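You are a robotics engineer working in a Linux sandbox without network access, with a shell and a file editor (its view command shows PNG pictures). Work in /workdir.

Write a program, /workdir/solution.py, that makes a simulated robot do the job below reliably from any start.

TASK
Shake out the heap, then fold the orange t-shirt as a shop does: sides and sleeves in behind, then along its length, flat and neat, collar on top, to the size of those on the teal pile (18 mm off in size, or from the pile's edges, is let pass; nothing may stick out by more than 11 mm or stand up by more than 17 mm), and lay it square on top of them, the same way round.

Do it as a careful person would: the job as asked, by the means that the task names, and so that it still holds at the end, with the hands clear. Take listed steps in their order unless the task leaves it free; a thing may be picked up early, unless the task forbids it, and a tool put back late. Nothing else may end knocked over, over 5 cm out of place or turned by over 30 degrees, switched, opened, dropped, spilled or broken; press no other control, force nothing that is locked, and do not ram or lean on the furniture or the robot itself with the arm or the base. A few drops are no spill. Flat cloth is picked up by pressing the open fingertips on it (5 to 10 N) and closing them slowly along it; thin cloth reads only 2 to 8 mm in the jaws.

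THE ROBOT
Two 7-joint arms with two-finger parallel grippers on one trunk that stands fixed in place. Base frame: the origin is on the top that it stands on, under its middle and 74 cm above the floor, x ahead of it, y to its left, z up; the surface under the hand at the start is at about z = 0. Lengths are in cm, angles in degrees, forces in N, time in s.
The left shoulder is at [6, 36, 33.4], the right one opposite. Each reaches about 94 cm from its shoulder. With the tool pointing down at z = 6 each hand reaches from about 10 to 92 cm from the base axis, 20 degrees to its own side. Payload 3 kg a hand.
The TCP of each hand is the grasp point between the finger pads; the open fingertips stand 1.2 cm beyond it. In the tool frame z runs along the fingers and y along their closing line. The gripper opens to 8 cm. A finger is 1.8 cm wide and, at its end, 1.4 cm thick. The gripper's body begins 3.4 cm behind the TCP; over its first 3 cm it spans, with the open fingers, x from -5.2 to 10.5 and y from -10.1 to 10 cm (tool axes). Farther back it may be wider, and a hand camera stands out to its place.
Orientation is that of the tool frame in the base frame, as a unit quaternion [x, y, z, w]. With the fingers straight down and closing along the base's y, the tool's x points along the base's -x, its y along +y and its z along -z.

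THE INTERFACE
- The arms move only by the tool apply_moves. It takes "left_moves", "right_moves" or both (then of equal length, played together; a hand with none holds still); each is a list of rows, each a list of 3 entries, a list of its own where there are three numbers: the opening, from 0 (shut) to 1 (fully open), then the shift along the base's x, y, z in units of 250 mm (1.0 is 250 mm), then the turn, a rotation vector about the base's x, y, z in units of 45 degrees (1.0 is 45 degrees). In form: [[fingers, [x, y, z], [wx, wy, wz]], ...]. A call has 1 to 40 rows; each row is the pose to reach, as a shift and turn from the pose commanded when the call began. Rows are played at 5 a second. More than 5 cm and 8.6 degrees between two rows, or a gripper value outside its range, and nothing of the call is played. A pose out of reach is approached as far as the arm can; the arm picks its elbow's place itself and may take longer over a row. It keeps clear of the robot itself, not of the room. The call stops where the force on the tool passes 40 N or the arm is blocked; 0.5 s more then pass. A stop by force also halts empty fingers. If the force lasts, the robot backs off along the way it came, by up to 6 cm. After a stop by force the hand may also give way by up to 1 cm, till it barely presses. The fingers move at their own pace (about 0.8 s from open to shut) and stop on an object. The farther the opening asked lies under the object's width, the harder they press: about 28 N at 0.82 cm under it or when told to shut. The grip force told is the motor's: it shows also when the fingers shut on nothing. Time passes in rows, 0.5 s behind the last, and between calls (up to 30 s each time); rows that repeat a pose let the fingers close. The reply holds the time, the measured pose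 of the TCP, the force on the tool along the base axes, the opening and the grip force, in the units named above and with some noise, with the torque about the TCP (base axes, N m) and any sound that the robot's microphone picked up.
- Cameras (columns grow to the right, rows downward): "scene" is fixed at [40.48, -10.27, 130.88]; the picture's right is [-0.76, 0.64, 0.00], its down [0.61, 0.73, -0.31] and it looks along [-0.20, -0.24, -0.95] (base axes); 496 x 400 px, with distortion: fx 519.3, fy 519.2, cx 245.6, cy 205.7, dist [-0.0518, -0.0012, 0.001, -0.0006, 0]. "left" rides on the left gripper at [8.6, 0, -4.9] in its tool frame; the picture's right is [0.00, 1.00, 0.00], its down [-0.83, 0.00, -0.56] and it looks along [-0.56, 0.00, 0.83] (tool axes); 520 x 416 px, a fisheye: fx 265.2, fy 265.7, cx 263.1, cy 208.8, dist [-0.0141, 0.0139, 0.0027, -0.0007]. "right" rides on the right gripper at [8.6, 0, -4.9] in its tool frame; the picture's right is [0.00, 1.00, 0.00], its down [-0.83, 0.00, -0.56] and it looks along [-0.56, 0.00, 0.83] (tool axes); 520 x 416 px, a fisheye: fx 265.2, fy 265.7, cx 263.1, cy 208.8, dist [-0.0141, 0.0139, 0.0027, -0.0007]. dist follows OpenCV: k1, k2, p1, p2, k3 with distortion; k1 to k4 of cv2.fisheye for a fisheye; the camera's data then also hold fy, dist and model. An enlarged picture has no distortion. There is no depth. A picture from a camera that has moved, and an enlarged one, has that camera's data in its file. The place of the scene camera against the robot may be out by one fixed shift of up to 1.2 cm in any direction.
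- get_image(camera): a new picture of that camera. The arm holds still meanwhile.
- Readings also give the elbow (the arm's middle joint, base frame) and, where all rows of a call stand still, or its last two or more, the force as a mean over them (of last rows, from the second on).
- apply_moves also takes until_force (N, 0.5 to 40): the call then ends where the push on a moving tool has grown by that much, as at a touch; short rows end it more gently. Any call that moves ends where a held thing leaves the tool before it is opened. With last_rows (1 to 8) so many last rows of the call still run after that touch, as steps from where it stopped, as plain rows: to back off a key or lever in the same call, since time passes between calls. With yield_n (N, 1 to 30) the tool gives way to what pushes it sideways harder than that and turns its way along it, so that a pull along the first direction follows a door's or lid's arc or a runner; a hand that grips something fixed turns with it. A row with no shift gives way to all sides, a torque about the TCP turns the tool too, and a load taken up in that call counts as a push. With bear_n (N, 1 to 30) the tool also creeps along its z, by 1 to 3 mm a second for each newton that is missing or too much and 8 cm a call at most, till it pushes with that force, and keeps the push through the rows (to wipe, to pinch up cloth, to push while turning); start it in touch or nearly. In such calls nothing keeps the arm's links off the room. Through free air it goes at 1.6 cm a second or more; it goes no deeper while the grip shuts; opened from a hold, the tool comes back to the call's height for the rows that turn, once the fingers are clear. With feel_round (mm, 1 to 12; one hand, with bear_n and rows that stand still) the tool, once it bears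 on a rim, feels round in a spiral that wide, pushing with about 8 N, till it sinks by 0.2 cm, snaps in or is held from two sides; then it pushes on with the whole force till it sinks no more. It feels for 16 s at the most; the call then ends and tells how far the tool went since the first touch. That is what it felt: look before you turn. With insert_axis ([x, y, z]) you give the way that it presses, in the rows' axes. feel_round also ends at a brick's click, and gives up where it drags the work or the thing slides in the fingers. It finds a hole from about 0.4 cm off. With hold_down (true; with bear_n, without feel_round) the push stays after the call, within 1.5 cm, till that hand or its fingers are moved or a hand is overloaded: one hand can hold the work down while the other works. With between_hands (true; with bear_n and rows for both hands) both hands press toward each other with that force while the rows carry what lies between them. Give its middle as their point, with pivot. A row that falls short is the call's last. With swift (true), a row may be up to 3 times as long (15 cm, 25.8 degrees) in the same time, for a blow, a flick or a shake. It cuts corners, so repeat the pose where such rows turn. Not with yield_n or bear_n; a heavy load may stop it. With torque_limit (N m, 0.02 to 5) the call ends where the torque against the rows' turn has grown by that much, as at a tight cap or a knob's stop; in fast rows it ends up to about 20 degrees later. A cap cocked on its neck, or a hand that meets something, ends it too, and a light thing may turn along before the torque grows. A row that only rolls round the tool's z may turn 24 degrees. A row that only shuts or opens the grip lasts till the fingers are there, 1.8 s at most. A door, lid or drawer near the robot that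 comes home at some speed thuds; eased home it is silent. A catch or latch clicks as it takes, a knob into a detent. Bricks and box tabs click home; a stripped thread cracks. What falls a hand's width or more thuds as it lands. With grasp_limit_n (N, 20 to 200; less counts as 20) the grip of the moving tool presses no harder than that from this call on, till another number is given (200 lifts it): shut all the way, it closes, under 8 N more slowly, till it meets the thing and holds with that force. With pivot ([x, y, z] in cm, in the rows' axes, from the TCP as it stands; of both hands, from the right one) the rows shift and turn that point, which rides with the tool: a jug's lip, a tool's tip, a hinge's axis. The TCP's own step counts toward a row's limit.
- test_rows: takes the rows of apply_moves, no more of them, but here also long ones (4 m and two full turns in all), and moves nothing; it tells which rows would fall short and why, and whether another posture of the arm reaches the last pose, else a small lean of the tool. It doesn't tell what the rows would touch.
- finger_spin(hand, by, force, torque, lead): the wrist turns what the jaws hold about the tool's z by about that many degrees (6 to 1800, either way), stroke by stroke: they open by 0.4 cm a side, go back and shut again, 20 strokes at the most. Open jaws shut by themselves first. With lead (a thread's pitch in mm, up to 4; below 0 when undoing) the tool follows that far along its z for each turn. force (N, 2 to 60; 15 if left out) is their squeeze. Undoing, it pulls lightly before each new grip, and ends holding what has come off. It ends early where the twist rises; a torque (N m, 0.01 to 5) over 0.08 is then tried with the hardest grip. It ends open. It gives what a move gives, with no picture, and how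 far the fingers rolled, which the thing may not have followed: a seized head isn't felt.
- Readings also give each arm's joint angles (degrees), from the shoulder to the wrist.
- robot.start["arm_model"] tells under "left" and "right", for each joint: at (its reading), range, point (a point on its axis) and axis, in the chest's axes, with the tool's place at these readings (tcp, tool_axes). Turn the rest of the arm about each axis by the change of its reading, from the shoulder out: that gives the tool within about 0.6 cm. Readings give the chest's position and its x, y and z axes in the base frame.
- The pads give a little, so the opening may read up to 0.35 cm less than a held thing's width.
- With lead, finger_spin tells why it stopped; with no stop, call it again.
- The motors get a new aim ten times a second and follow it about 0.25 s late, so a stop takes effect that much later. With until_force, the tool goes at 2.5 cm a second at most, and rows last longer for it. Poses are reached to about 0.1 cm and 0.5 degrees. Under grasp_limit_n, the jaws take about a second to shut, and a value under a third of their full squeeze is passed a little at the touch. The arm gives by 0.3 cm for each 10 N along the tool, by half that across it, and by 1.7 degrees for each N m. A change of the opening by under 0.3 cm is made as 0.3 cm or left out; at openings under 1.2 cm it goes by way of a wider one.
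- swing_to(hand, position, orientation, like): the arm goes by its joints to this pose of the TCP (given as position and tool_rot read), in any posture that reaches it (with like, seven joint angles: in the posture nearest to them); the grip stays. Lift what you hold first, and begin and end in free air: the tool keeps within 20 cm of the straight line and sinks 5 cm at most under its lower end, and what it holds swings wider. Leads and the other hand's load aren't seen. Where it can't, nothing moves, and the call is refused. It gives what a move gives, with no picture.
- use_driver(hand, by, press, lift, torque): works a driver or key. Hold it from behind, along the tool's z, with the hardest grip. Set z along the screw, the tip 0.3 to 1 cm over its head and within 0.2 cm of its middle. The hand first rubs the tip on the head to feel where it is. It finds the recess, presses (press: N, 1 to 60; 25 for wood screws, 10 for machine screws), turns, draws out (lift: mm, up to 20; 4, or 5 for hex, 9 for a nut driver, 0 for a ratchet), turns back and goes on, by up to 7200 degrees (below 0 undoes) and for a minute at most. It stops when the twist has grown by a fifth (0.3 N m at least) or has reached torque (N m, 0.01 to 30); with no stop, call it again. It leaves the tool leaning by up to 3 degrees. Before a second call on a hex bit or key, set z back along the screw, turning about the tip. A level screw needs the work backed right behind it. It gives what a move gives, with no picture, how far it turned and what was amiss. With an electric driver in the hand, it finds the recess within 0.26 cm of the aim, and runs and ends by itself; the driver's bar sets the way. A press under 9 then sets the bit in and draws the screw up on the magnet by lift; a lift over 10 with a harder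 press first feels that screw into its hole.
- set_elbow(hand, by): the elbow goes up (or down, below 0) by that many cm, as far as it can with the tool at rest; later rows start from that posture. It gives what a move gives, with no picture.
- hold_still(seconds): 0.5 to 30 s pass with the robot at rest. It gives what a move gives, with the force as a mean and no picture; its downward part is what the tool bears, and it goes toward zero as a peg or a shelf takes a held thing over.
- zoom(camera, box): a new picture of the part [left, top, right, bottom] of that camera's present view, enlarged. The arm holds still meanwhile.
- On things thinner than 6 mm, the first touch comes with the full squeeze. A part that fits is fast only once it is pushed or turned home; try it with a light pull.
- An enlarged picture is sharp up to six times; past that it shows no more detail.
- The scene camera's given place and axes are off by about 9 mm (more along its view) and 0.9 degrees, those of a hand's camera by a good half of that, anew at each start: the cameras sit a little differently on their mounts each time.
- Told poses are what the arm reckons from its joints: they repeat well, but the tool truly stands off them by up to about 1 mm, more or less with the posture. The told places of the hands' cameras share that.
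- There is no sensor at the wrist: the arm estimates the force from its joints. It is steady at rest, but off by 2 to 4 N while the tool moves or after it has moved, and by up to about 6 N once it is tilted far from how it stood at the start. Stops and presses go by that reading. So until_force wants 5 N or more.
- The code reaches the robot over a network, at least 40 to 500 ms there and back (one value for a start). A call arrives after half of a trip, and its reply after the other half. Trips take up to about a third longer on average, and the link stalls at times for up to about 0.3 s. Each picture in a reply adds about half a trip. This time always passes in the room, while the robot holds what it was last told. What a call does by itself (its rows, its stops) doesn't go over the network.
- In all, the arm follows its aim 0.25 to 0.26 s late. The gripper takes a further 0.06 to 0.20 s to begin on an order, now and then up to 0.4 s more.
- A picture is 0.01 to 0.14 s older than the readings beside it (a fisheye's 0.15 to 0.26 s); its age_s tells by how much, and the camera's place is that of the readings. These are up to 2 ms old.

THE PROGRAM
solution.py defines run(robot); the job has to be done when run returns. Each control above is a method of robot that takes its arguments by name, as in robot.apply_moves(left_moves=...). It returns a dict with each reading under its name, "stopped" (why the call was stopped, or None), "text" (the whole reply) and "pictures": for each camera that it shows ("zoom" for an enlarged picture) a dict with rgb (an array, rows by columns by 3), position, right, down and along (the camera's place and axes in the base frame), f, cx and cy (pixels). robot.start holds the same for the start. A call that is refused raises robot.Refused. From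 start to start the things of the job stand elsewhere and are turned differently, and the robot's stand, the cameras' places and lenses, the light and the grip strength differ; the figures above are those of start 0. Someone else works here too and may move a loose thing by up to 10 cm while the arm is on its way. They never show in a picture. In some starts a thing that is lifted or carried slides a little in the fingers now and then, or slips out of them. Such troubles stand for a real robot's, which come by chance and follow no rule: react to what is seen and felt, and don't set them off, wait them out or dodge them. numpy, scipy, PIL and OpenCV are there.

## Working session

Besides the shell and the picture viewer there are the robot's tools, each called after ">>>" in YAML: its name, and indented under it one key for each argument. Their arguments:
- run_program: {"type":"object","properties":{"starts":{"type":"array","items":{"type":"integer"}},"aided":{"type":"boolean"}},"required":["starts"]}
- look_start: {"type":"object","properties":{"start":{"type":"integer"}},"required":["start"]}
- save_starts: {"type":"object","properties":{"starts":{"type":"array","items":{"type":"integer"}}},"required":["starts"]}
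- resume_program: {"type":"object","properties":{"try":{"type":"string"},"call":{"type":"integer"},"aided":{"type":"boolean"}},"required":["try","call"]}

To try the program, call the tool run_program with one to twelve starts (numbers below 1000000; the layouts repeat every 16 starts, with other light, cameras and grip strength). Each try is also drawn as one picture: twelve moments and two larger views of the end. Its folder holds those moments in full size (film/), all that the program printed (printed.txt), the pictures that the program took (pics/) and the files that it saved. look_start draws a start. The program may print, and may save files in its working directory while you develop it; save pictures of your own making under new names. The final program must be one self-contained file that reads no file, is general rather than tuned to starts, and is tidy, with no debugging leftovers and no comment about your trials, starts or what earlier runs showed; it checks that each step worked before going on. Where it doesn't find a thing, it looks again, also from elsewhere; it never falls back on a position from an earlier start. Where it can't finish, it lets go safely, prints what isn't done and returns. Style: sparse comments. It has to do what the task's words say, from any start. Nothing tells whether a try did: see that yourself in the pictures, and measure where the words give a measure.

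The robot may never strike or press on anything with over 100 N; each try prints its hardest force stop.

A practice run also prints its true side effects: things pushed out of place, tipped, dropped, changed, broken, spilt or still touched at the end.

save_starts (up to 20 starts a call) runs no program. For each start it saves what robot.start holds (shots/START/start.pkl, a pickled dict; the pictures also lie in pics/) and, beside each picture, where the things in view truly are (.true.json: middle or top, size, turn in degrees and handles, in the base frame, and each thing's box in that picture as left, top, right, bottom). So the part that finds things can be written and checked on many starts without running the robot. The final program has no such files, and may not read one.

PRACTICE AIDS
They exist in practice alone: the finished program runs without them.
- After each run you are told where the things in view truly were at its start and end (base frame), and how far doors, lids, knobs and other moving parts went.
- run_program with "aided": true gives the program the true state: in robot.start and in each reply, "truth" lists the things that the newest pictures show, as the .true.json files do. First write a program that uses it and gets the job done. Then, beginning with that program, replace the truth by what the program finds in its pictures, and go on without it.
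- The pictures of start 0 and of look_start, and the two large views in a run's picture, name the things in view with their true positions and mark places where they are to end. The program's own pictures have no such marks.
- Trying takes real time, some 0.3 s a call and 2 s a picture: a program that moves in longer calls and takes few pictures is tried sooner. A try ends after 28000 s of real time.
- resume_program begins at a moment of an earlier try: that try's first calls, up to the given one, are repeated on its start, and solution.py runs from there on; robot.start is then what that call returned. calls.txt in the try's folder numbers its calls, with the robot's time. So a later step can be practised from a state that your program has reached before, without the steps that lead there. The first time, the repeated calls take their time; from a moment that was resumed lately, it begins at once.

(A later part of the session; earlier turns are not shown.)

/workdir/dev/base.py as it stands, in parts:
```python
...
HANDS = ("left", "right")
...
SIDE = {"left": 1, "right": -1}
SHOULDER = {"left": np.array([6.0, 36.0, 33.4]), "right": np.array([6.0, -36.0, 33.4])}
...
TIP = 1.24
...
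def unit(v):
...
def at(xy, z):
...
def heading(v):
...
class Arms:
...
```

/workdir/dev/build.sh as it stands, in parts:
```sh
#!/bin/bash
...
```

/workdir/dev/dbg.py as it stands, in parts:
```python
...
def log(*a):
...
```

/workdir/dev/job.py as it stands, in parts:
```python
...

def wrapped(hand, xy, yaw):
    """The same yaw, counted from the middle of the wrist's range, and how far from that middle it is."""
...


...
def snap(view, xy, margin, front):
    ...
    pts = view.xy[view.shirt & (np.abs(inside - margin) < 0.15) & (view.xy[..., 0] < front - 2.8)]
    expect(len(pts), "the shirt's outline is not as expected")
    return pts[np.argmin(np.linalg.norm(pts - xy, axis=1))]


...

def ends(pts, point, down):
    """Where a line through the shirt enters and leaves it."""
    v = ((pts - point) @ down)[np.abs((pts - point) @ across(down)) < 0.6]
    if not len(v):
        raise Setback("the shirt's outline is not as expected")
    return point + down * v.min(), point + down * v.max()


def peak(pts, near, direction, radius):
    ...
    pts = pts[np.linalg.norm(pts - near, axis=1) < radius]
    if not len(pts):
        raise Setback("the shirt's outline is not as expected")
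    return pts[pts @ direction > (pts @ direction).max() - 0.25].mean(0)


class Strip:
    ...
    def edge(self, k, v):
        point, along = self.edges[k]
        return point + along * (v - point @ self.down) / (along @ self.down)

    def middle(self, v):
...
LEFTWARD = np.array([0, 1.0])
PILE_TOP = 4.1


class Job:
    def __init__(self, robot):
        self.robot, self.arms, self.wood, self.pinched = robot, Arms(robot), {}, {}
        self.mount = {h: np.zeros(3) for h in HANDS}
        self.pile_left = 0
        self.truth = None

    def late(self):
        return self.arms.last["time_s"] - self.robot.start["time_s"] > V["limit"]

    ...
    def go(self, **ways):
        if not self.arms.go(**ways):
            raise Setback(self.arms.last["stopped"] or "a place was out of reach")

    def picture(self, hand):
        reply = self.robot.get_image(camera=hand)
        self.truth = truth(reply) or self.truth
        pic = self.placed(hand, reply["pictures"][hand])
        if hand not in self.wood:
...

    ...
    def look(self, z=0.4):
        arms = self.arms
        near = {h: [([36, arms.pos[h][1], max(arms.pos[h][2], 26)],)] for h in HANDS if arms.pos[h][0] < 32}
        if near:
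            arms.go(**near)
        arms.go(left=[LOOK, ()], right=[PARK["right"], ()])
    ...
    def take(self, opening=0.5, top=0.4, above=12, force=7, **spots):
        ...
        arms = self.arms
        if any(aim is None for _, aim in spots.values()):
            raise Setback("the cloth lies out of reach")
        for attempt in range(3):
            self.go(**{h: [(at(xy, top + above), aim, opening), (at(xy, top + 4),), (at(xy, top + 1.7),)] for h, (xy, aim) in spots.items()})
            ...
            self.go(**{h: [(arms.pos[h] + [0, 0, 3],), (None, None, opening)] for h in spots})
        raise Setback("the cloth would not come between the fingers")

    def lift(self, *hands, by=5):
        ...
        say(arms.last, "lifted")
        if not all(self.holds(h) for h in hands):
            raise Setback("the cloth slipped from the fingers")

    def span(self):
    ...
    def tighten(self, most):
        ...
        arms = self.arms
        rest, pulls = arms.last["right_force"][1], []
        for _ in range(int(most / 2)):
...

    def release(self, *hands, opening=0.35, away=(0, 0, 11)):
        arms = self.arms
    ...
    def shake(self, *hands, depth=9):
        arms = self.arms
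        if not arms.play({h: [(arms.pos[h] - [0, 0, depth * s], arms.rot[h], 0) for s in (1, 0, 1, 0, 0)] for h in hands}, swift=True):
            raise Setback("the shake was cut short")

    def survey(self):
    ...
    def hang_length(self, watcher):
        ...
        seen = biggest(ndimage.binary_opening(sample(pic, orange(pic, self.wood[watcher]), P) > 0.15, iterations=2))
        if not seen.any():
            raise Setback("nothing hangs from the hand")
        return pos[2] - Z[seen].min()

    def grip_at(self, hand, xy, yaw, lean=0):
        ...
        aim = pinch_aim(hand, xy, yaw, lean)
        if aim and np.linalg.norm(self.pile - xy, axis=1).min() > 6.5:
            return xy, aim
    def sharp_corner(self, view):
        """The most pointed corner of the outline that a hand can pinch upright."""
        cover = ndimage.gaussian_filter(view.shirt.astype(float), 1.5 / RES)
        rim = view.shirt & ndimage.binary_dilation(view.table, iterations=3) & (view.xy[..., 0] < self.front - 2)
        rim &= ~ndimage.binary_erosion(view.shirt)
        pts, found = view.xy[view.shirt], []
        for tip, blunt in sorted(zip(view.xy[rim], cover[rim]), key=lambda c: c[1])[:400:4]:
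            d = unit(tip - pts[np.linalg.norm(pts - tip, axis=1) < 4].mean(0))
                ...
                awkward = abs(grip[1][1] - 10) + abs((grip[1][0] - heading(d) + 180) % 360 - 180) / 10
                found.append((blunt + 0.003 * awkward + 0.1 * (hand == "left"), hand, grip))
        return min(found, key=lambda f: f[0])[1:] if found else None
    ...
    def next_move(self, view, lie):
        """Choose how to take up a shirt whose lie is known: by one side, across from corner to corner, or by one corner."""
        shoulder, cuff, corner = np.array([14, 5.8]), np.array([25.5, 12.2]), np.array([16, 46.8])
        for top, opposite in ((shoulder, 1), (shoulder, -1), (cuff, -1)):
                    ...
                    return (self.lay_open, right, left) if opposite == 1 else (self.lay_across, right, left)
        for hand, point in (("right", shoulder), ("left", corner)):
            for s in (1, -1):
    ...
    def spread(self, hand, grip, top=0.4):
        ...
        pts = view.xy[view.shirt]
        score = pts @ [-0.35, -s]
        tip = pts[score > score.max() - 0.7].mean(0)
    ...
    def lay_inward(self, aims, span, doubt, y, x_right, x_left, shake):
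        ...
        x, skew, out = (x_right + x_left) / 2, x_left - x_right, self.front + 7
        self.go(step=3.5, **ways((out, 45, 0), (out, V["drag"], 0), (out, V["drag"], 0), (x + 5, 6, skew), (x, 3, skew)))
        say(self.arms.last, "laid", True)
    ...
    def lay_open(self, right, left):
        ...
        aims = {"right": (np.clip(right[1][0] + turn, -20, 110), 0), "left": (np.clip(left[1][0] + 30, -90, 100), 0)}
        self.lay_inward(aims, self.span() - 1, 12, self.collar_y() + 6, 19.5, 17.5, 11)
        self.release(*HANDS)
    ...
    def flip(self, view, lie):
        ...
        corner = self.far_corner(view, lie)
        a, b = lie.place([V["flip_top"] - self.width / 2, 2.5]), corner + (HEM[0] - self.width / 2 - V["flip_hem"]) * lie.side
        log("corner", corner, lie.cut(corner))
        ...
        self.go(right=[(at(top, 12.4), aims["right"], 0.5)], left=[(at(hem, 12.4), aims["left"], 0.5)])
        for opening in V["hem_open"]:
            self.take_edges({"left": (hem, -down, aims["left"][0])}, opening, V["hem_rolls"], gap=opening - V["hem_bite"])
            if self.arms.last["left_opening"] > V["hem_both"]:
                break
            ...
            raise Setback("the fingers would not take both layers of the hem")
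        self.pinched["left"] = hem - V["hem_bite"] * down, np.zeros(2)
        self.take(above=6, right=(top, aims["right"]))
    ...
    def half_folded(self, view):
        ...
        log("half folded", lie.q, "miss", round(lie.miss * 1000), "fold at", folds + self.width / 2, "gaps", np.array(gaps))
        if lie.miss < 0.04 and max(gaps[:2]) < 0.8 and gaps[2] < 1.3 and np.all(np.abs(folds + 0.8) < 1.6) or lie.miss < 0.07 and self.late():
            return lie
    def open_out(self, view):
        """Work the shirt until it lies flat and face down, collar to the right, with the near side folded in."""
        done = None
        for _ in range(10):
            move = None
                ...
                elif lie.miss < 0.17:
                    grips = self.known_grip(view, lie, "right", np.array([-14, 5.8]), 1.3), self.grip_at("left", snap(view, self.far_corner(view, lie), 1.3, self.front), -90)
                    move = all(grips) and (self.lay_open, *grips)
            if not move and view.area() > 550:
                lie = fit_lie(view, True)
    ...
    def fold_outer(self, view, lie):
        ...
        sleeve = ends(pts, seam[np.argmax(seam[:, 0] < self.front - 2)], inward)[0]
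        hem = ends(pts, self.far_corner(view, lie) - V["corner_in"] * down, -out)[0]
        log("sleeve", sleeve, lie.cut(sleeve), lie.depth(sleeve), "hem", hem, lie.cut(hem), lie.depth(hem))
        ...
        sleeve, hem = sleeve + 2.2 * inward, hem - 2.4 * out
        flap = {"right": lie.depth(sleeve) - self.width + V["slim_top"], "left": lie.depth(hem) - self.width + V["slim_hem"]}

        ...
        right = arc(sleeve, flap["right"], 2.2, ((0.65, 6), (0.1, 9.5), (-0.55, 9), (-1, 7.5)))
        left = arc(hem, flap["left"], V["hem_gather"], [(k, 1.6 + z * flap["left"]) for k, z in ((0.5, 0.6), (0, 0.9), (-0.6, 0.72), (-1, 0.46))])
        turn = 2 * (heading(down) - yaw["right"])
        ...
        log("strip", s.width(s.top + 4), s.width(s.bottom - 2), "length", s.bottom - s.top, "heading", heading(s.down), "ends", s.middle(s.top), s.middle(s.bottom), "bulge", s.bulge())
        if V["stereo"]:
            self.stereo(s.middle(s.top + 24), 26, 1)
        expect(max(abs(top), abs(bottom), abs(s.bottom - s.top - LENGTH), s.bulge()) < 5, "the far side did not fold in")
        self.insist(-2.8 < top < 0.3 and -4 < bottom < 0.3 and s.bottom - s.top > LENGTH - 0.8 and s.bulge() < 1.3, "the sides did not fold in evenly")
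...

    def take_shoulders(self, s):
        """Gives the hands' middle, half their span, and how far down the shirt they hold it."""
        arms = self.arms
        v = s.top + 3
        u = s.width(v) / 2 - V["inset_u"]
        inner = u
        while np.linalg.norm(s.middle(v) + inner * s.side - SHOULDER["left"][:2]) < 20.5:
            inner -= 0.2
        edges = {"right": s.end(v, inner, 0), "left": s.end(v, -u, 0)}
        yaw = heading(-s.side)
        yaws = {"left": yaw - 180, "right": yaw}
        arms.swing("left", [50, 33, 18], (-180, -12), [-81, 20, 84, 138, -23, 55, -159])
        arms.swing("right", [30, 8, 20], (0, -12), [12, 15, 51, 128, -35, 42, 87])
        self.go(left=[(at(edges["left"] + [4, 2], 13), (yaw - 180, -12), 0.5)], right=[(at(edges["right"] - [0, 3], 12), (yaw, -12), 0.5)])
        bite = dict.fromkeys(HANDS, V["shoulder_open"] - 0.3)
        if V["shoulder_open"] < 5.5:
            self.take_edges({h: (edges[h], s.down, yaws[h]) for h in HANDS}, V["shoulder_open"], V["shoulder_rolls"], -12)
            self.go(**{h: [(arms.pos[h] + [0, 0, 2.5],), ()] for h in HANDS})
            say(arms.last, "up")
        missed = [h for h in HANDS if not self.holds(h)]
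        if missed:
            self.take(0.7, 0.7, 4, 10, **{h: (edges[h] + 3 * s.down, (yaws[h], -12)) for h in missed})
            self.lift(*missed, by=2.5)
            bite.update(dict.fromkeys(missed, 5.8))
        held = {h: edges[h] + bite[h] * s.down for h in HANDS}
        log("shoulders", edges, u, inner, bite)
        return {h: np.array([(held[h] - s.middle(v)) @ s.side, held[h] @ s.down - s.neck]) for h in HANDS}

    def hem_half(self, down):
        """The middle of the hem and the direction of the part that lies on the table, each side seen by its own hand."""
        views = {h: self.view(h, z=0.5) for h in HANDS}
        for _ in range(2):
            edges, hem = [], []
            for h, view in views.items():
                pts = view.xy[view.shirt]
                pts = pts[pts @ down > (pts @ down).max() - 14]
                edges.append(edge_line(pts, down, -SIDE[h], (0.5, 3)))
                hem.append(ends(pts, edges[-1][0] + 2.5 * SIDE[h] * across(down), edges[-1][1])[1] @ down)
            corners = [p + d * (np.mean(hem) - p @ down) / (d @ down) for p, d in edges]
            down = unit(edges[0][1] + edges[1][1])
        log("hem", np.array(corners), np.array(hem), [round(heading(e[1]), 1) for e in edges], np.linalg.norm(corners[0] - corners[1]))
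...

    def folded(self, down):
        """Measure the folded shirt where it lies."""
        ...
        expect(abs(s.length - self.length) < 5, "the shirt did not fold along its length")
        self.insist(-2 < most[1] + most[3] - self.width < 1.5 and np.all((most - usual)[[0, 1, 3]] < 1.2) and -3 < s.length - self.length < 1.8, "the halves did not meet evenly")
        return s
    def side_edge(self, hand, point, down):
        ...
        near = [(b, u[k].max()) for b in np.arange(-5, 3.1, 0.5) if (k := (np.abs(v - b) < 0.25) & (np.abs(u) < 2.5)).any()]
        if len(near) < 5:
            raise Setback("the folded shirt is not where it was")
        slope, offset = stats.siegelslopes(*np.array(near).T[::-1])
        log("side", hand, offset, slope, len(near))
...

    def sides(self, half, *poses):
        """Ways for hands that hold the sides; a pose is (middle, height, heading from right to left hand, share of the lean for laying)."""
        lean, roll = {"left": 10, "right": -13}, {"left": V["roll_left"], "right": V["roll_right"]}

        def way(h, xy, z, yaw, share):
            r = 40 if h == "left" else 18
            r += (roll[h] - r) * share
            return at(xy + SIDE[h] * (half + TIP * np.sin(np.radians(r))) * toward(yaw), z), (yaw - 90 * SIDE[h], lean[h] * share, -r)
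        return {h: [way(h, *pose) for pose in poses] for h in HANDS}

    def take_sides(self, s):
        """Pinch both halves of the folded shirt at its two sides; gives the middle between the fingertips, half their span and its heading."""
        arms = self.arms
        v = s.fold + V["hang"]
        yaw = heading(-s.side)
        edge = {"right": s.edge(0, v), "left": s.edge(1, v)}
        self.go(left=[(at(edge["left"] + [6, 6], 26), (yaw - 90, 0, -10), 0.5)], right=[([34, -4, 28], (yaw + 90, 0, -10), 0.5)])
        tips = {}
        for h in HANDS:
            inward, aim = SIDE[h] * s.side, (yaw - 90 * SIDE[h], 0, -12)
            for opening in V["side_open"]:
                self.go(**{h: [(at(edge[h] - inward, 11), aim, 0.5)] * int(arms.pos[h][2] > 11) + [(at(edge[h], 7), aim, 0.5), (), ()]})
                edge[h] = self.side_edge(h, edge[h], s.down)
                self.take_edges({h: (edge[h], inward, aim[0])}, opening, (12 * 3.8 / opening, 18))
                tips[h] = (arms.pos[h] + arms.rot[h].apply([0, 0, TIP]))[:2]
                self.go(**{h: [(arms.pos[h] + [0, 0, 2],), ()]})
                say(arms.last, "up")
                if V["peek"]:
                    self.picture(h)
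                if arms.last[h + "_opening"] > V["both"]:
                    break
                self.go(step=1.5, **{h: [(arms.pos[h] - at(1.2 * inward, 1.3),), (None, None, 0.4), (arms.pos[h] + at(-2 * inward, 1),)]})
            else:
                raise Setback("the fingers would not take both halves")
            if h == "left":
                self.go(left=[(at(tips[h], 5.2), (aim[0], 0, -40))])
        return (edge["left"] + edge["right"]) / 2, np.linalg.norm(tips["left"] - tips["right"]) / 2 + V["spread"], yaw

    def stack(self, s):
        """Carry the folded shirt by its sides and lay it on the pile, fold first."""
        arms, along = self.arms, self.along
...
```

View /workdir/pics/a.png

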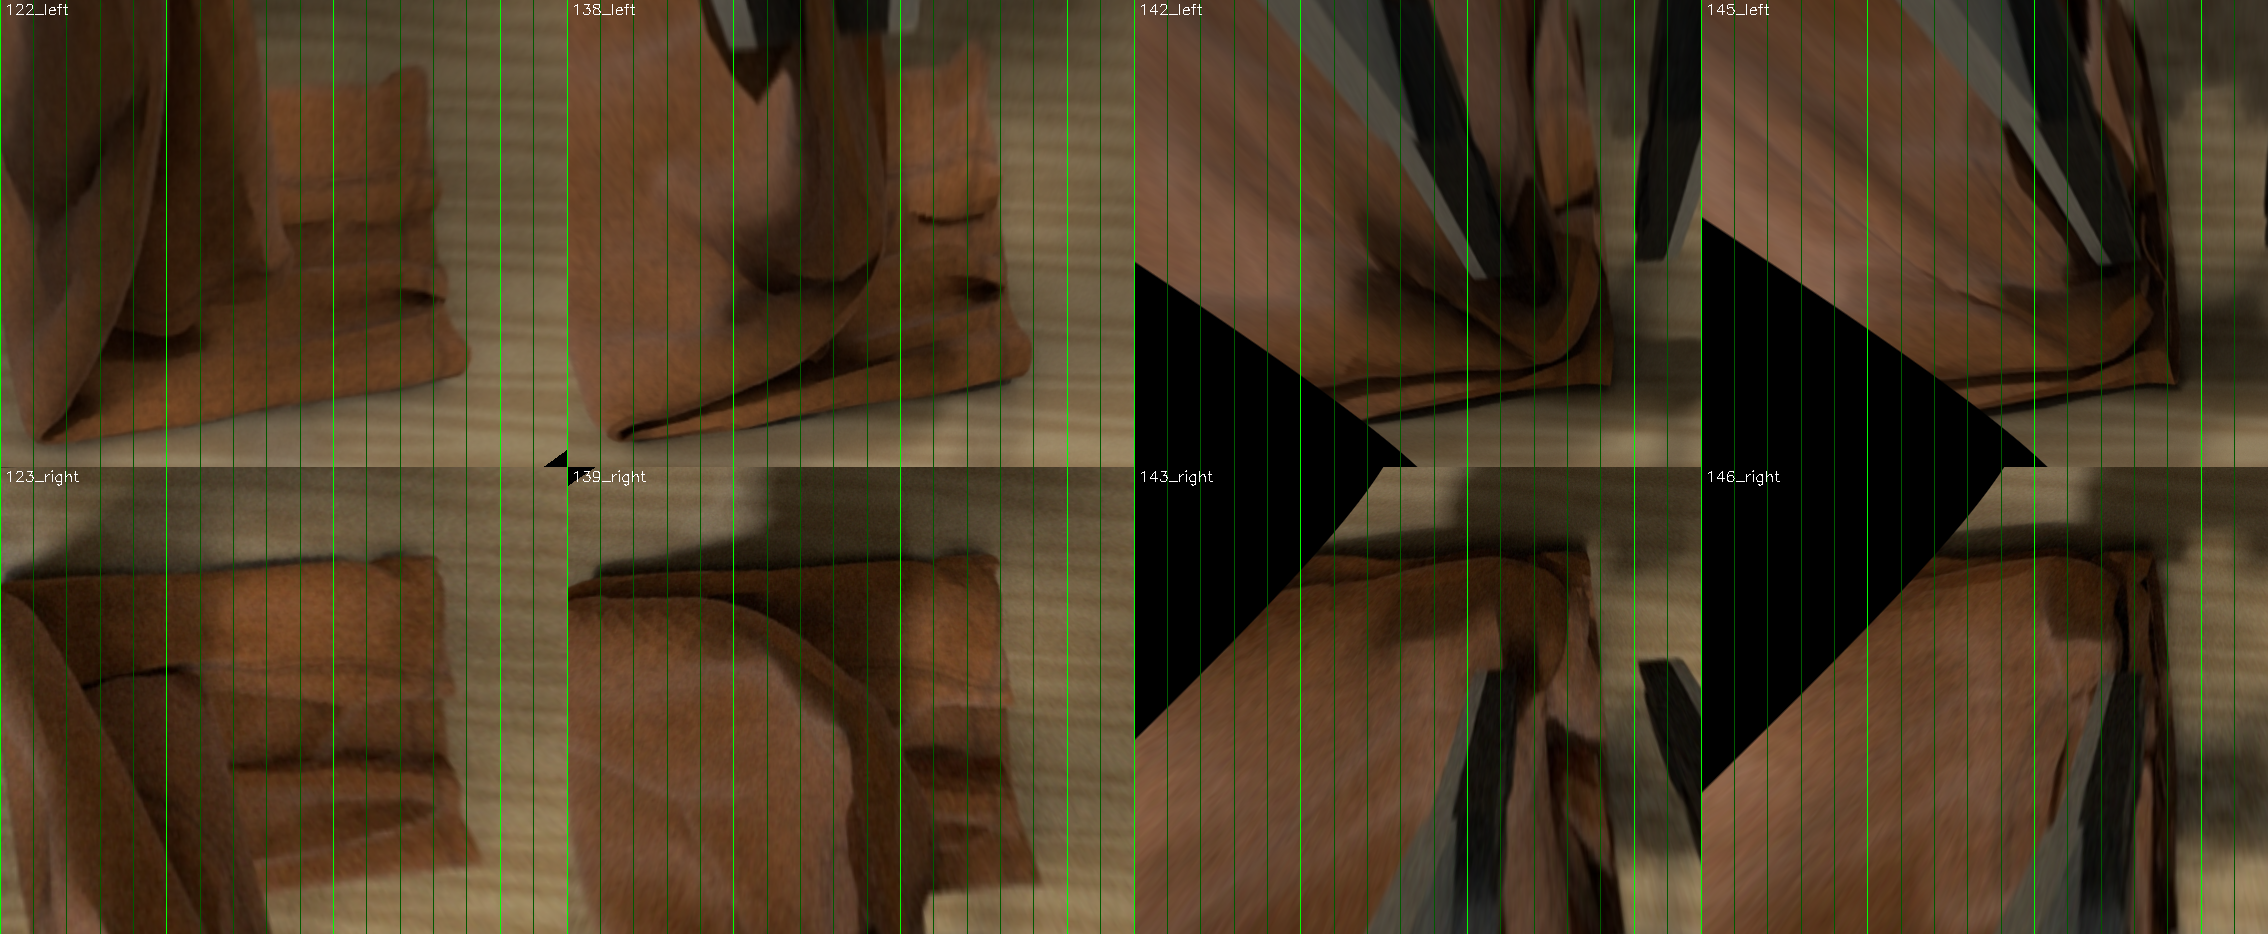

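```bash
cd /workdir/dev; cp job.py job_048.py; python - <<'E'
s=open('job.py').read()
def rep(a,b,n=1):
    global s
    assert s.count(a)==n,(a,s.count(a))
    s=s.replace(a,b)
def block(start,end,new):
    global s
    a=s.index(start); b=s.index(end,a) if end else len(s)
    s=s[:a]+new+s[b:]

rep('PILE_TOP = 4.1\n','PILE_TOP = 4.1\nHANG = 16.5\nPATIENCE = 420\n')
rep('''        self.robot, self.arms, self.wood, self.pinched = robot, Arms(robot), {}, {}
        self.mount = {h: np.zeros(3) for h in HANDS}
        self.pile_left = 0
        self.truth = None
''','''        self.robot, self.arms = robot, Arms(robot)
        self.mount = {h: np.zeros(3) for h in HANDS}
        self.wood, self.pinched = {}, {}
        self.let_go, self.missed = [], []
        self.pile_left = 0
        self.truth = None  #D
''')
rep('> V["limit"]','> PATIENCE')
rep('''        self.truth = truth(reply) or self.truth
''','''        self.truth = truth(reply) or self.truth  #D
''')
rep('''        if not self.arms.go(**ways):
            raise Setback(self.arms.last["stopped"] or "a place was out of reach")
''','''        if not self.arms.go(**ways):
            raise Setback(self.arms.last["stopped"] or "a place was out of reach")
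''')
rep('''        if any(aim is None for _, aim in spots.values()):
            raise Setback("the cloth lies out of reach")
        for attempt in range(3):''','''        expect(all(aim for _, aim in spots.values()), "the cloth lies out of reach")
        for _ in range(3):''')
rep('''        raise Setback("the cloth would not come between the fingers")''','''        self.missed += [xy for xy, _ in spots.values()]
        raise Setback("the cloth would not come between the fingers")''')
rep('''        if not all(self.holds(h) for h in hands):
            raise Setback("the cloth slipped from the fingers")
''','''        expect(all(self.holds(h) for h in hands), "the cloth slipped from the fingers")
''')
block('        rest, pulls = arms.last','    def release(','''        rest = arms.last["right_force"][1]
        for _ in range(int(most / 2)):
            expect(arms.play({"left": [(arms.pos["left"] + [0, 2, 0], arms.rot["left"], 0)] * 4}), "the cloth slipped from the fingers")
            pull = arms.last["right_force"][1] - rest
            if pull > 1.5:
                break
        span = np.linalg.norm(arms.pos["left"] - arms.pos["right"])
        log("taut", span, pull)
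        return span - max(pull - 2, 0) / 1.6

''')
rep('''        arms = self.arms
        arms.play({h: [(arms.pos[h], arms.rot[h], opening)] for h in hands})
''','''        arms = self.arms
        self.let_go, self.missed = [arms.pos[h][:2] for h in hands], []
        arms.play({h: [(arms.pos[h], arms.rot[h], opening)] for h in hands})
''')
rep('''        if not arms.play({h: [(arms.pos[h] - [0, 0, depth * s], arms.rot[h], 0) for s in (1, 0, 1, 0, 0)] for h in hands}, swift=True):
            raise Setback("the shake was cut short")
''','''        strokes = {h: [(arms.pos[h] - [0, 0, depth * s], arms.rot[h], 0) for s in (1, 0, 1, 0, 0)] for h in hands}
        expect(arms.play(strokes, swift=True), "the shake was cut short")
''')
rep('''        if not seen.any():
            raise Setback("nothing hangs from the hand")
''','''        expect(seen.any(), "nothing hangs from the hand")
''')
rep('''    if not len(v):
        raise Setback("the shirt's outline is not as expected")
''','''    expect(len(v), "the shirt's outline is not as expected")
''')
rep('''    if not len(pts):
        raise Setback("the shirt's outline is not as expected")
''','''    expect(len(pts), "the shirt's outline is not as expected")
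''')
rep('''        if aim and np.linalg.norm(self.pile - xy, axis=1).min() > 6.5:''','''        if aim and np.linalg.norm(self.pile - xy, axis=1).min() > 6.5 and not close_to(xy, self.missed, 4):''')
rep('''def wrapped(hand''','''def close_to(xy, places, radius):
    return any(np.linalg.norm(xy - p) < radius for p in places)


def wrapped(hand''')
rep('''"""The most pointed corner of the outline that a hand can pinch upright."""''','''"""The most pointed corner of the outline that a hand can pinch upright, if possible not one that was just held."""''')
rep('''0.003 * awkward + 0.1 * (hand == "left"), hand, grip))''','''0.003 * awkward + 0.1 * (hand == "left") + 0.25 * close_to(tip, self.let_go, 7), hand, grip))''')
rep('''        rim = view.shirt & ndimage.binary_dilation(view.table, iterations=3) & (view.xy[..., 0] < self.front - 2)
        rim &= ~ndimage.binary_erosion(view.shirt)
''','''        edge = view.shirt & ndimage.binary_dilation(view.table, iterations=3) & (view.xy[..., 0] < self.front - 2)
        edge &= ~ndimage.binary_erosion(view.shirt)
''')
rep('view.xy[rim], cover[rim]','view.xy[edge], cover[edge]')
rep('shoulder, cuff, corner = np.array([14, 5.8]), np.array([25.5, 12.2]), np.array([16, 46.8])','shoulder, cuff, corner = np.array([11.5, 4.1]), np.array([25.5, 12.2]), np.array([16, 46.8])')
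rep('(("right", shoulder), ("left", corner))','(("right", shoulder), ("right", cuff), ("left", corner))')
rep('np.array([-14, 5.8])','np.array([-11.5, 4.1])')
rep('self.collar_y() + 6, 19.5, 17.5, 11)','self.collar_y() + 4.3, 22, 17.5, 11)')
rep('[-0.35, -s]','[-0.18, -s]')
rep('(out, V["drag"], 0), (out, V["drag"], 0)','(out, 14, 0), (out, 14, 0)')
rep('lie.place([V["flip_top"] - self.width / 2, 2.5]), corner + (HEM[0] - self.width / 2 - V["flip_hem"]) * lie.side','lie.place([0.15 - self.width / 2, 2.5]), corner + (HEM[0] - self.width / 2 - 0.45) * lie.side')
rep('in V["hem_open"]:','in (4.3, 4.8, 5.3):')
rep('opening, V["hem_rolls"], gap=opening - V["hem_bite"])','opening, (4.5, 5.5), gap=opening - 3.5)')
rep('> V["hem_both"]','> 0.2')
rep('hem - V["hem_bite"] * down','hem - 3.5 * down')
rep('np.all(np.abs(folds + 0.8) < 1.6)','np.all(np.abs(folds + 0.95) < 2.1)')
block('        done = None\n        for _ in range(10):','            if not move and view.area()','''        done, flips = None, 0
        for _ in range(10):
            move = None
            if done == self.flip and (lie := self.half_folded(view)):
                return view, lie
            flips = 0 if done == self.spread else flips + (done == self.flip)
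            if done in (self.flip, self.lay_open) and flips < 2:
                lie = self.far_half(view)
                if lie.miss < 0.085 and done == self.lay_open and self.face_up(lie):
                    move = self.flip, view, lie
                elif lie.miss < 0.17:
                    right = self.known_grip(view, lie, "right", np.array([-11.5, 4.1]), 1.3)
                    left = self.grip_at("left", snap(view, self.far_corner(view, lie), 1.3, self.front), -90)
                    move = right and left and (self.lay_open, right, left)
''')
rep('if not move and view.area() > 550:','if not move and view.area() > 550 and flips < 2:')
rep('- V["corner_in"] * down','- 1.8 * down')
rep('V["slim_top"]','1.3'); rep('V["slim_hem"]','1.75'); rep('V["hem_gather"]','0.6')
rep('''        if V["stereo"]:
            self.stereo(s.middle(s.top + 24), 26, 1)
''','''        self.zoom(self.shots[0][0], s.middle(s.top + 24), 26, 1)  #D
''')
rep('''        if V["stereo"]:
            self.stereo(s.middle(s.top + 12), 16, 1)
''','''        self.zoom(self.shots[0][0], s.middle(s.top + 12), 16, 1)  #D
''')
block('    def take_shoulders(','    def folded(','''    def take_shoulders(self, s):
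        """Gives where each hand holds the shirt: how far beside its middle and how far below the neck."""
        arms = self.arms
        v = s.top + 3
        u = inner = s.width(v) / 2 - 2.6
        while np.linalg.norm(s.middle(v) + inner * s.side - SHOULDER["left"][:2]) < 20.5:
            inner -= 0.2
        edges = {"right": s.end(v, inner, 0), "left": s.end(v, -u, 0)}
        yaws = {"left": heading(-s.side) - 180, "right": heading(-s.side)}
        arms.swing("left", [50, 33, 18], (-180, -12), [-81, 20, 84, 138, -23, 55, -159])
        arms.swing("right", [30, 8, 20], (0, -12), [12, 15, 51, 128, -35, 42, 87])
        self.go(left=[(at(edges["left"] + [4, 2], 13), (yaws["left"], -12), 0.5)], right=[(at(edges["right"] - [0, 3], 12), (yaws["right"], -12), 0.5)])
        self.take_edges({h: (edges[h], s.down, yaws[h]) for h in HANDS}, 3.8, (4.5, 5.5), -12)
        self.go(**{h: [(arms.pos[h] + [0, 0, 2.5],), ()] for h in HANDS})
        say(arms.last, "up")
        empty = [h for h in HANDS if not self.holds(h)]
        if empty:
            self.take(0.7, 0.7, 4, 10, **{h: (edges[h] + 3 * s.down, (yaws[h], -12)) for h in empty})
            self.lift(*empty, by=2.5)
        held = {h: edges[h] + (5.8 if h in empty else 3.5) * s.down for h in HANDS}
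        log("shoulders", edges, u, inner, empty)
        return {h: np.array([(held[h] - s.middle(v)) @ s.side, held[h] @ s.down - s.neck]) for h in HANDS}

    def hem_half(self, down):
        """The middle of the hem and the direction of the part that lies on the table, each side seen by its own hand."""
        views = {h: self.view(h, z=0.5) for h in HANDS}
        for _ in range(2):
            edges, hem = {}, []
            for h, view in views.items():
                pts = view.xy[view.shirt]
                pts = pts[pts @ down > (pts @ down).max() - 14]
                point, along = edges[h] = edge_line(pts, down, -SIDE[h], (0.5, 3))
                hem.append(ends(pts, point + 2.5 * SIDE[h] * across(down), along)[1] @ down)
            corners = [crossing(line, down, np.mean(hem)) for line in edges.values()]
            down = unit(edges["left"][1] + edges["right"][1])
        log("hem", np.array(corners), np.array(hem), [round(heading(e[1]), 1) for e in edges.values()], np.linalg.norm(corners[0] - corners[1]))
        self.lower_edges = edges
        return np.mean(corners, 0), down

    def fold_length(self, s):
        """Draw the shoulders toward the pile, lay them over onto the hem and stroke the collar flat."""
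        arms = self.arms
        held = self.take_shoulders(s)
        depth = np.mean([v for _, v in held.values()])
        log("held", held)

        def ways(*poses):
            """A pose is the middle between the hands, their height, the way to the hem, the slope at which the cloth leaves them and the grip."""
            return {h: [(at(xy + u * across(down), z) + (v - depth) * at(toward(slope)[0] * down, -toward(slope)[1]), (heading(down) - 180 - 90 * SIDE[h], -12), grip)
                        for xy, z, down, slope, grip in poses] for h, (u, v) in held.items()}

        down, hem, start = toward(97), np.array([35.3, max(self.pile_left + 23, 28)]), s.middle(s.neck + depth)
        back, high = hem - down * (39.5 - depth), LENGTH / 2 - 0.4 - depth
        self.go(step=2.5, **ways((start + [4, 0], 13, s.down, 30, 0), ([41.5, max(hem[1] - 12, start[1])], 25, toward(105), 50, 0),
                                 *[(back, 22, down, 60, 0)] * 2, *[(hem - down * 22, high, down, 90, 0)] * 3))
        hem, down = self.hem_half(down)
        end = hem + (0.8 - depth) * down
        self.go(step=2, **ways((end - 16.5 * down, high - 2, down, 100, 0), *[(end - 7.5 * down, 0.55 * high, down, 135, 0)] * 3))
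        hem, down = self.hem_half(down)
        neck = hem + 0.8 * down
        end = neck - depth * down
        self.go(step=2, **ways((end - 1.5 * down, 4.6, down, 180, 0), (end, 3.4, down, 180, 0)))
        say(arms.last, "folded", True)
        self.go(step=1.5, **ways(*[(end + d * down, z, down, 180, grip) for d, z, grip in ((0, 3.4, 0.15), (1.8, 4.1, 0.55), (6, 4.2, 0.55), (7, 8, 0.55))]))
        arms.go(step=2.5, **{h: [(at(neck + d * down - 5.4 * SIDE[h] * across(down), z), (heading(down) - 180 - 90 * SIDE[h], -20), 0.2)
                                 for d, z in ((0, 9), (-9, 8), (-9, 4.1), (-4, 3.8), (3, 3.6), (4, 7))] for h in HANDS})
        say(arms.last, "stroked", True)
        self.go(left=[(arms.pos["left"] + [5, 0, 8],), ([50, 36, 30], (-130, 0), 0.5)], right=[(arms.pos["right"] + [-1, -4, 8],), ([36, -28, 30], (30, 0), 0.5)])
        return self.folded(down)

''')
rep('''def ends(pts, point, down):''','''def crossing(line, down, v):
    """The point of a line (a point and a direction) that lies v along `down`."""
    point, along = line
    return point + along * (v - point @ down) / (along @ down)


def ends(pts, point, down):''')
rep('''        point, along = self.edges[k]
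        return point + along * (v - point @ self.down) / (along @ self.down)
''','''        return crossing(self.edges[k], self.down, v)
''')
rep('-3 < s.length - self.length < 1.8','-2.6 < s.length - self.length < 1.8')
rep('''        if len(near) < 5:
            raise Setback("the folded shirt is not where it was")
''','''        expect(len(near) > 4, "the folded shirt is not where it was")
''')
block('    def sides(self, half',None,'''    def sides(self, half, *poses):
        """Ways for hands that hold the sides; a pose is (middle, height, heading from right to left hand, share of the lean for laying)."""
        def way(h, xy, z, yaw, share):
            lean, roll = (10 * share, 40) if h == "left" else (-13 * share, 18 - 12 * share)
            return at(xy + SIDE[h] * (half + TIP * np.sin(np.radians(roll))) * toward(yaw), z), (yaw - 90 * SIDE[h], lean, -roll)
        return {h: [way(h, *pose) for pose in poses] for h in HANDS}

    def take_sides(self, s):
        """Pinch both halves of the folded shirt at its two sides; gives the fingertips' places and the shirt's middle between them."""
        arms = self.arms
        v, yaw = s.fold + HANG, heading(-s.side)
        edge, tips = {"right": s.edge(0, v), "left": s.edge(1, v)}, {}
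        self.go(left=[(at(edge["left"] + [6, 6], 26), (yaw - 90, 0, -10), 0.5)], right=[([34, -4, 28], (yaw + 90, 0, -10), 0.5)])
        for h in HANDS:
            inward, aim = SIDE[h] * s.side, (yaw - 90 * SIDE[h], 0, -12)
            for least, thick in ((3.9, 0.5), (4.6, 0.46), (5.2, 0.4)):
                self.go(**{h: [(at(edge[h] - inward, 11), aim, 0.5)] * int(arms.pos[h][2] > 11) + [(at(edge[h], 7), aim, 0.5), (), ()]})
                edge[h] = self.side_edge(h, edge[h], s.down)
                overhang = (crossing(self.lower_edges[h], s.down, v) - edge[h]) @ inward
                opening = min(least + np.clip(overhang, 0, 1.2), 5.6)
                log("overhang", h, overhang, opening)
                self.take_edges({h: (edge[h], inward, aim[0])}, opening, (46 / opening, 18))
                tips[h], gap = (arms.pos[h] + arms.rot[h].apply([0, 0, TIP]))[:2], arms.last[h + "_opening"]
                self.go(**{h: [(arms.pos[h] + [0, 0, 2],), ()]})
                say(arms.last, "up")
                self.picture(h)  #D
                if gap > thick and arms.last[h + "_opening"] > gap - 0.15:
                    break
                self.go(step=1.5, **{h: [(arms.pos[h] - at(1.2 * inward, 1.3),), (None, None, 0.4), (arms.pos[h] + at(-2 * inward, 1),)]})
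            else:
                raise Setback("the fingers would not take both halves")
            if h == "left":
                self.go(left=[(at(tips[h], 5.2), (aim[0], 0, -40))])
        return tips, (edge["left"] + edge["right"]) / 2

    def stack(self, s):
        """Carry the folded shirt by its sides and lay it on the pile, fold first."""
        arms, along, top = self.arms, self.along, PILE_TOP
        tips, middle = self.take_sides(s)
        start, half = (tips["left"] + tips["right"]) / 2, np.linalg.norm(tips["left"] - tips["right"]) / 2
        first, last = heading(-s.side), heading(along) + 90
        over = self.centre + across(along) * ((middle - start) @ s.side + 0.1) + along * (self.length / 2 - 0.9)
        clear, end = start - 14 * s.down, over - along * (HANG - 1)
        carry = [(start, 5.5, first, 0), (start - 2 * s.down, 10, first, 0), (start - 9 * s.down, 19, first, 0), (clear, 26, first, 0)]
        carry += [(clear + (over - clear) * t, 26, first + (last - first) * t, 0.4 * t) for t in (0.25, 0.5, 0.75, 1, 1, 1)]
        self.go(step=2.5, turn=6, near=16, **self.sides(half, *carry))
        say(arms.last, "over", True)
        if arms.last["right_elbow"][2] < 57:
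            arms.last = self.robot.set_elbow(hand="right", by=25)
        expect(all(self.holds(h) for h in HANDS), "the shirt slipped from the fingers")
        self.go(step=1.8, near=16, **self.sides(half, (over, top + HANG + 1.5, last, 0.5), (end + along * 4.5, top + 8.5, last, 0.9),
                                                (end + along * 0.5, top + 5, last, 1), (end, top + 2.8, last, 1)))
        say(arms.last, "stacked", True)
        arms.go(step=1, near=16, **{h: [(arms.pos[h] + at(SIDE[h] * out * across(along), up), None, 0.35) for out, up in ((0.6, 0), (1.5, 1), (1.5, 3))] for h in HANDS})
        self.go(near=16, **{h: [(arms.pos[h] + [9, 2 * SIDE[h], 12],)] for h in HANDS})
        self.go(left=[([45, 10, 35], (-10, 10))], right=[([40, -45, 35], (110, 0))])

    def inspect(self):
        """Look down on the pile; gives what is amiss with the shirt's outline, and places on its top with their heights."""
        centre, along = self.centre, self.along
        self.go(left=[(at(centre + [8, -4], 40), (0, 25), 1), ()], right=[([34, -56, 40], (60, 0)), ()])
        pics = self.stereo(centre, 17, PILE_TOP + 1)
        view = View(self.shots, PILE_TOP + 1.6)
        expect(view.area() > 300, "the shirt is not on the pile")
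        usual, most = rim(view.xy[view.shirt], centre, along)
        xy, heights = relief(*pics, centre, PILE_TOP + 2.4)
        inside = np.all((xy - centre) @ np.array([along, across(along), -along, -across(along)]).T < usual - [0.8, 0.8, 1.5, 0.8], -1)
        expect(inside.any(), "the shirt is not on the pile")
        beyond = most - np.array([self.length, self.width] * 2) / 2
        collar = neckline(pics[0], centre - most[2] * along, along, PILE_TOP + 2)
        log("END usual", usual, "most", most, "h50", np.median(heights[inside]), "max", heights[inside].max(), "neck", collar, "t", self.arms.last["time_s"])
        checks = {"its size is off": max(np.abs(beyond[:2] + beyond[2:])) > 1.8,
                  "it is not square on the pile": max(np.abs(beyond)) > 1.8,
                  "a part sticks out": max(most - usual - [0, 0, 0.3, 0]) > 1.1,
                  "its collar does not show where the pile's does": collar < 0.65}
        return [flaw for flaw, found in checks.items() if found], xy[inside], heights[inside]

    def pat(self, xy, heights):
        """Press the highest places down with the fingertips."""
        arms, along = self.arms, self.along
        above, spots, left = max(heights.max() + 2, PILE_TOP + 6), [], heights > min(PILE_TOP + 3.4, np.median(heights) + 1)
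        while left.any() and len(spots) < 12:
            spots.append(xy[np.argmax(heights * left)])
            left &= np.any(np.abs((xy - spots[-1]) @ np.c_[along, across(along)]) > [4, 2.5], 1)
        spots.sort(key=lambda p: heading(p - self.centre))
        log("pat", np.array(spots))
        self.go(left=[(at(spots[0], PILE_TOP + 14), (heading(along) - 90, 0), 0.32)])
        arms.go(left=[(at(p, z),) for p in spots for z in (above, PILE_TOP + 3.4, PILE_TOP + 2.3, PILE_TOP + 2.3, above)])
        say(arms.last, "patted")
        self.go(left=[(at(arms.pos["left"], PILE_TOP + 14),)])

    def finish(self):
        """Pat the shirt on the pile flat; gives what is amiss with it then."""
        flaws, xy, heights = self.inspect()
        for _ in range(3):
            if heights.max() < min(PILE_TOP + 3.7, np.median(heights) + 1.3) or len(flaws) > 1:
                break
            self.pat(xy, heights)
            flaws, xy, heights = self.inspect()
        return flaws + ["a part stands up"] * int(heights.max() > min(PILE_TOP + 4.6, np.median(heights) + 1.8))

    def work(self):
        """Gives what is left undone."""
        view = self.survey()
        while True:
            try:
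                self.stack(self.fold_length(self.fold_outer(*self.open_out(view))))
                flaws = self.finish()
            except Setback as why:
                self.put_down()
                flaws = [str(why)]
            if not flaws or self.late():
                return flaws
            print("Starting over:", "; ".join(flaws))
            log("REDO", flaws)
            view = self.look()
''')
open('job.py','w').write(s)
E
grep -n 'V\[' job.py; cat dry_head.py mkdry.sh smoke.py | head -120
```

```text
def pretend(job):
    global View
    xy = plane(BOX, RES)[..., :2]
    def lie(q): return Lie(q).outside(xy.reshape(-1, 2)).reshape(xy.shape[:2]) < 0
    def rect(x0, x1, y0, y1): return (xy[..., 0] > x0) & (xy[..., 0] < x1) & (xy[..., 1] > y0) & (xy[..., 1] < y1)
    L = Lie([25, 33, 130, 1, 0]); a, b = L.unfolded([[27.3, 11.5], [-16.6, 47.4]]); n = across(unit(b - a)); n *= np.sign(n @ (L.origin - a))
    def stage(k):
        y = getattr(job, "pile_left", 0) + 4.5; yh = max(y + 18, 28)
        return dict(survey=lambda: rect(28, 40, -75, -65), spread=lambda: rect(33, 43, 18, 33), diag=lambda: lie([25, 33, 130, 1, 0, heading(n), (a - L.q[:2]) @ n]), lay_open=lambda: lie([31.5, 36, 88, 1, 0]),
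                    flip=lambda: lie([27.6, 36.5, 83, 1, 0, -7, -10.2]), fold_outer=lambda: lie([27.6, 36.5, 83, 1, 0, -7, -10.2]) & (Lie([27.6, 36.5, 83, 1, 0, -7, -10.2]).depth(xy) < 20.5),
                    fold_length=lambda: rect(27.5, 48.5, yh - 20, yh + 4), stack=lambda: np.all(np.abs((xy - job.centre) @ np.c_[job.along, across(job.along)]) < [12, 10.7], -1))[k]()
    cur = ["survey"]
    def wrap(name):
        f = getattr(job, name)
        def g(*a, **k):
            cur[0] = name; r = f(*a, **k)
            if name == "spread": cur[0] = "diag"
            return r
        g.__name__ = name
        setattr(job, name, g)
    for k in ("spread", "lay_open", "flip", "fold_outer", "fold_length", "stack"): wrap(k)
    Real = View
    class View(Real):
        def __init__(v, shots, z=0.4):
            Real.__init__(v, shots, z)
            top = (xy[..., 0] < 52.3) & (xy[..., 1] < 71) & (xy[..., 1] > -88)
            v.shirt = stage(cur[0]) & top; v.table = top & ~v.shirt & ~v.pile
    job.hem_half = lambda down: (np.array([37.3, max(job.pile_left + 22.5, 28) + 0.0]), down)
    job.side_edge = lambda h, p, d: p
    V["both"] = V["hem_both"] = -1; V["stereo"] = 0; V["up"] = 99
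    f = job.flaws
    job.flaws = lambda: (f(), setattr(job, "truth", {"top_z": 8}), [])[2]
    job.hang_length = lambda w: 53; job.face_up = lambda l: True
    job.holds = lambda h: job.arms.grip[h] == 0
    def pinch(hands, force): job.arms.play({h: [(job.arms.pos[h], job.arms.rot[h], 0)] for h in hands})
    job.arms.pinch = pinch
    t = job.tighten
    job.tighten = lambda most: t(most * 0.45)
cd /workdir/dev; (cat dry_head.py; sed 's/^    job = Job(robot)$/    job = Job(robot); pretend(job)/' main.py) > dry.py; ./build.sh dry.py
import sys,os; sys.path.insert(0,'/workdir/dev'); os.makedirs('/tmp/w',exist_ok=True); os.chdir('/tmp/w')
import fake, numpy as np, viz
D='/workdir/runs/043_start32/pics/'
for k in map(int,sys.argv[1:] or [0]):
    ns={}; exec(open('/workdir/solution.py').read(),ns)
    ns['mount_error']=lambda *a: np.zeros(3)
    ns['layout']=lambda r:k; ns['LOG']=open('log.txt','w')
    r=fake.Fake(0); r.set_elbow=lambda **k: r.r
    def pic(camera):
        p=viz.loadpic(D+'134_left.png'); p['position']=p['position']+[0,(r.r['left_position'][1]%1)*0.01+1e-3*r.r['time_s'],0]
        return dict(r.r,pictures={camera:p})
    def zoom(camera,box):
        p=viz.loadpic(D+'135_zoom.png'); p['position']=p['position']+[0,1e-4*r.r['time_s'],0]
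        return {'pictures':{'zoom':p}}
    r.get_image=pic; r.zoom=zoom
    ns['run'](r); print(k,'time',round(r.r['time_s']))
```

```bash
cd /workdir/dev; cat > main.py <<'E'


def run(robot):
    job = Job(robot)
    try:
        undone = job.work()
    except (Setback, robot.Refused) as why:
        job.put_down()
        undone = [str(why)]
    except Exception:  #D
        import traceback  #D
        log(traceback.format_exc())  #D
        undone = ["CRASH"]  #D
    log("RESULT", undone, job.arms.last["time_s"])
    print("Not done: " + "; ".join(undone) if undone else "The shirt lies folded on the pile.")
E
python - <<'E'
s=open('dry_head.py').read()
s=s.replace('''    job.hem_half = lambda down: (np.array([37.3, max(job.pile_left + 22.5, 28) + 0.0]), down)
''','''    job.hem_half = lambda down: (np.array([37.3, max(job.pile_left + 22.5, 28) + 0.0]), down)
    job.lower_edges = {"left": (np.array([47.5, 20]), toward(90)), "right": (np.array([28., 20]), toward(90))}
''')
s=s.replace('''    V["both"] = V["hem_both"] = -1; V["stereo"] = 0; V["up"] = 99
    f = job.flaws
    job.flaws = lambda: (f(), setattr(job, "truth", {"top_z": 8}), [])[2]
''','''    f = job.inspect
    n = [0]
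    def inspect():
        flaws, xy, h = f(); n[0] += 1
        return [], xy, 7 + (n[0] < 2) * np.linalg.norm(xy - job.centre, axis=1) / 10
    job.inspect = inspect
''')
open('dry_head.py','w').write(s)
open('mkdry.sh','w').write('''cd /workdir/dev; (cat dry_head.py; sed 's/^    job = Job(robot)$/    job = Job(robot); pretend(job)/' main.py) > dry.py; ./build.sh dry.py
sed -i 's/((3.9, 0.5), /((3.9, -1), /; s/"left_opening"\\] > 0.2:/"left_opening"] > -1:/' ../solution.py
''')
E
bash mkdry.sh; python smoke.py 0 9; grep -v "^    joints" /tmp/w/log.txt | cut -c1-220 | tail -50
```

```text
Not done: CRASH
0 time 67
Not done: CRASH
9 time 67
mount left [0.0, 0.0, 0.0]
mount right [0.0, 0.0, 0.0]
pile [32.5, -9.5] [20.8, 23.5] 71.57 [3.4, 10.0]
front 52.2 pile left 2.6
MOVE spread 7.6
spread from right [29.1, -73.9] (np.float64(-135.00000000000117), np.float64(10.0)) 0.4
pinch 0.50 7 real 1 sim 15.2 L [42.0, 52.0, 45.0] 8.0 [0.0, 0.0, 0.0] R [29.1, -73.9, 2.1] 0.4 [0.0, 0.0, 0.0] 
lifted real 1 sim 16.6 L [42.0, 52.0, 45.0] 8.0 [0.0, 0.0, 0.0] R [29.1, -73.9, 7.1] 0.4 [0.0, 0.0, 0.0] 
length 53
tail [34.4, 32.6] [35.4, 31.1]
pinch 0.55 7 real 1 sim 39.2 L [35.4, 31.1, 2.1] 0.4 [0.0, 0.0, 0.0] R [38.0, 6.0, 29.0] 0.4 [0.0, 0.0, 0.0] 
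span 43
taut 51.0 0.0
shaken real 1 sim 53.2 L [49.0, 62.0, 45.0] 0.4 [0.0, 0.0, 0.0] R [49.0, 11.0, 45.0] 0.4 [0.0, 0.0, 0.0] 
laid real 1 sim 59.4 L [22.0, 61.7, 3.0] 0.4 [0.0, 0.0, 0.0] R [16.5, 11.0, 3.0] 0.4 [0.0, 0.0, 0.0] 
posture left [30.2, 18.8, 4.9, 99.6, -1.8, 61.6, 35.6]
swing real 1 sim 67.4 L [44.0, 33.0, 48.0] 8.0 [0.0, 0.0, 0.0] R [38.0, -38.0, 38.0] 8.0 [0.0, 0.0, 0.0] 
posture right [6.2, -56.6, -23.6, 163.3, -20.5, 72.2, -0.7]
swing real 1 sim 67.4 L [44.0, 33.0, 48.0] 8.0 [0.0, 0.0, 0.0] R [38.0, -38.0, 38.0] 8.0 [0.0, 0.0, 0.0] 
Traceback (most recent call last):
  File "<string>", line 1281, in run
  File "<string>", line 1222, in work
  File "<string>", line 943, in open_out
  File "<string>", line 620, in look
  File "<string>", line 608, in view
  File "<string>", line 1260, in __init__
  File "<string>", line 1242, in stage
  File "<string>", line 1242, in <lambda>
  File "<string>", line 27, in heading
IndexError: list index out of range

RESULT ['CRASH'] 67.4
```

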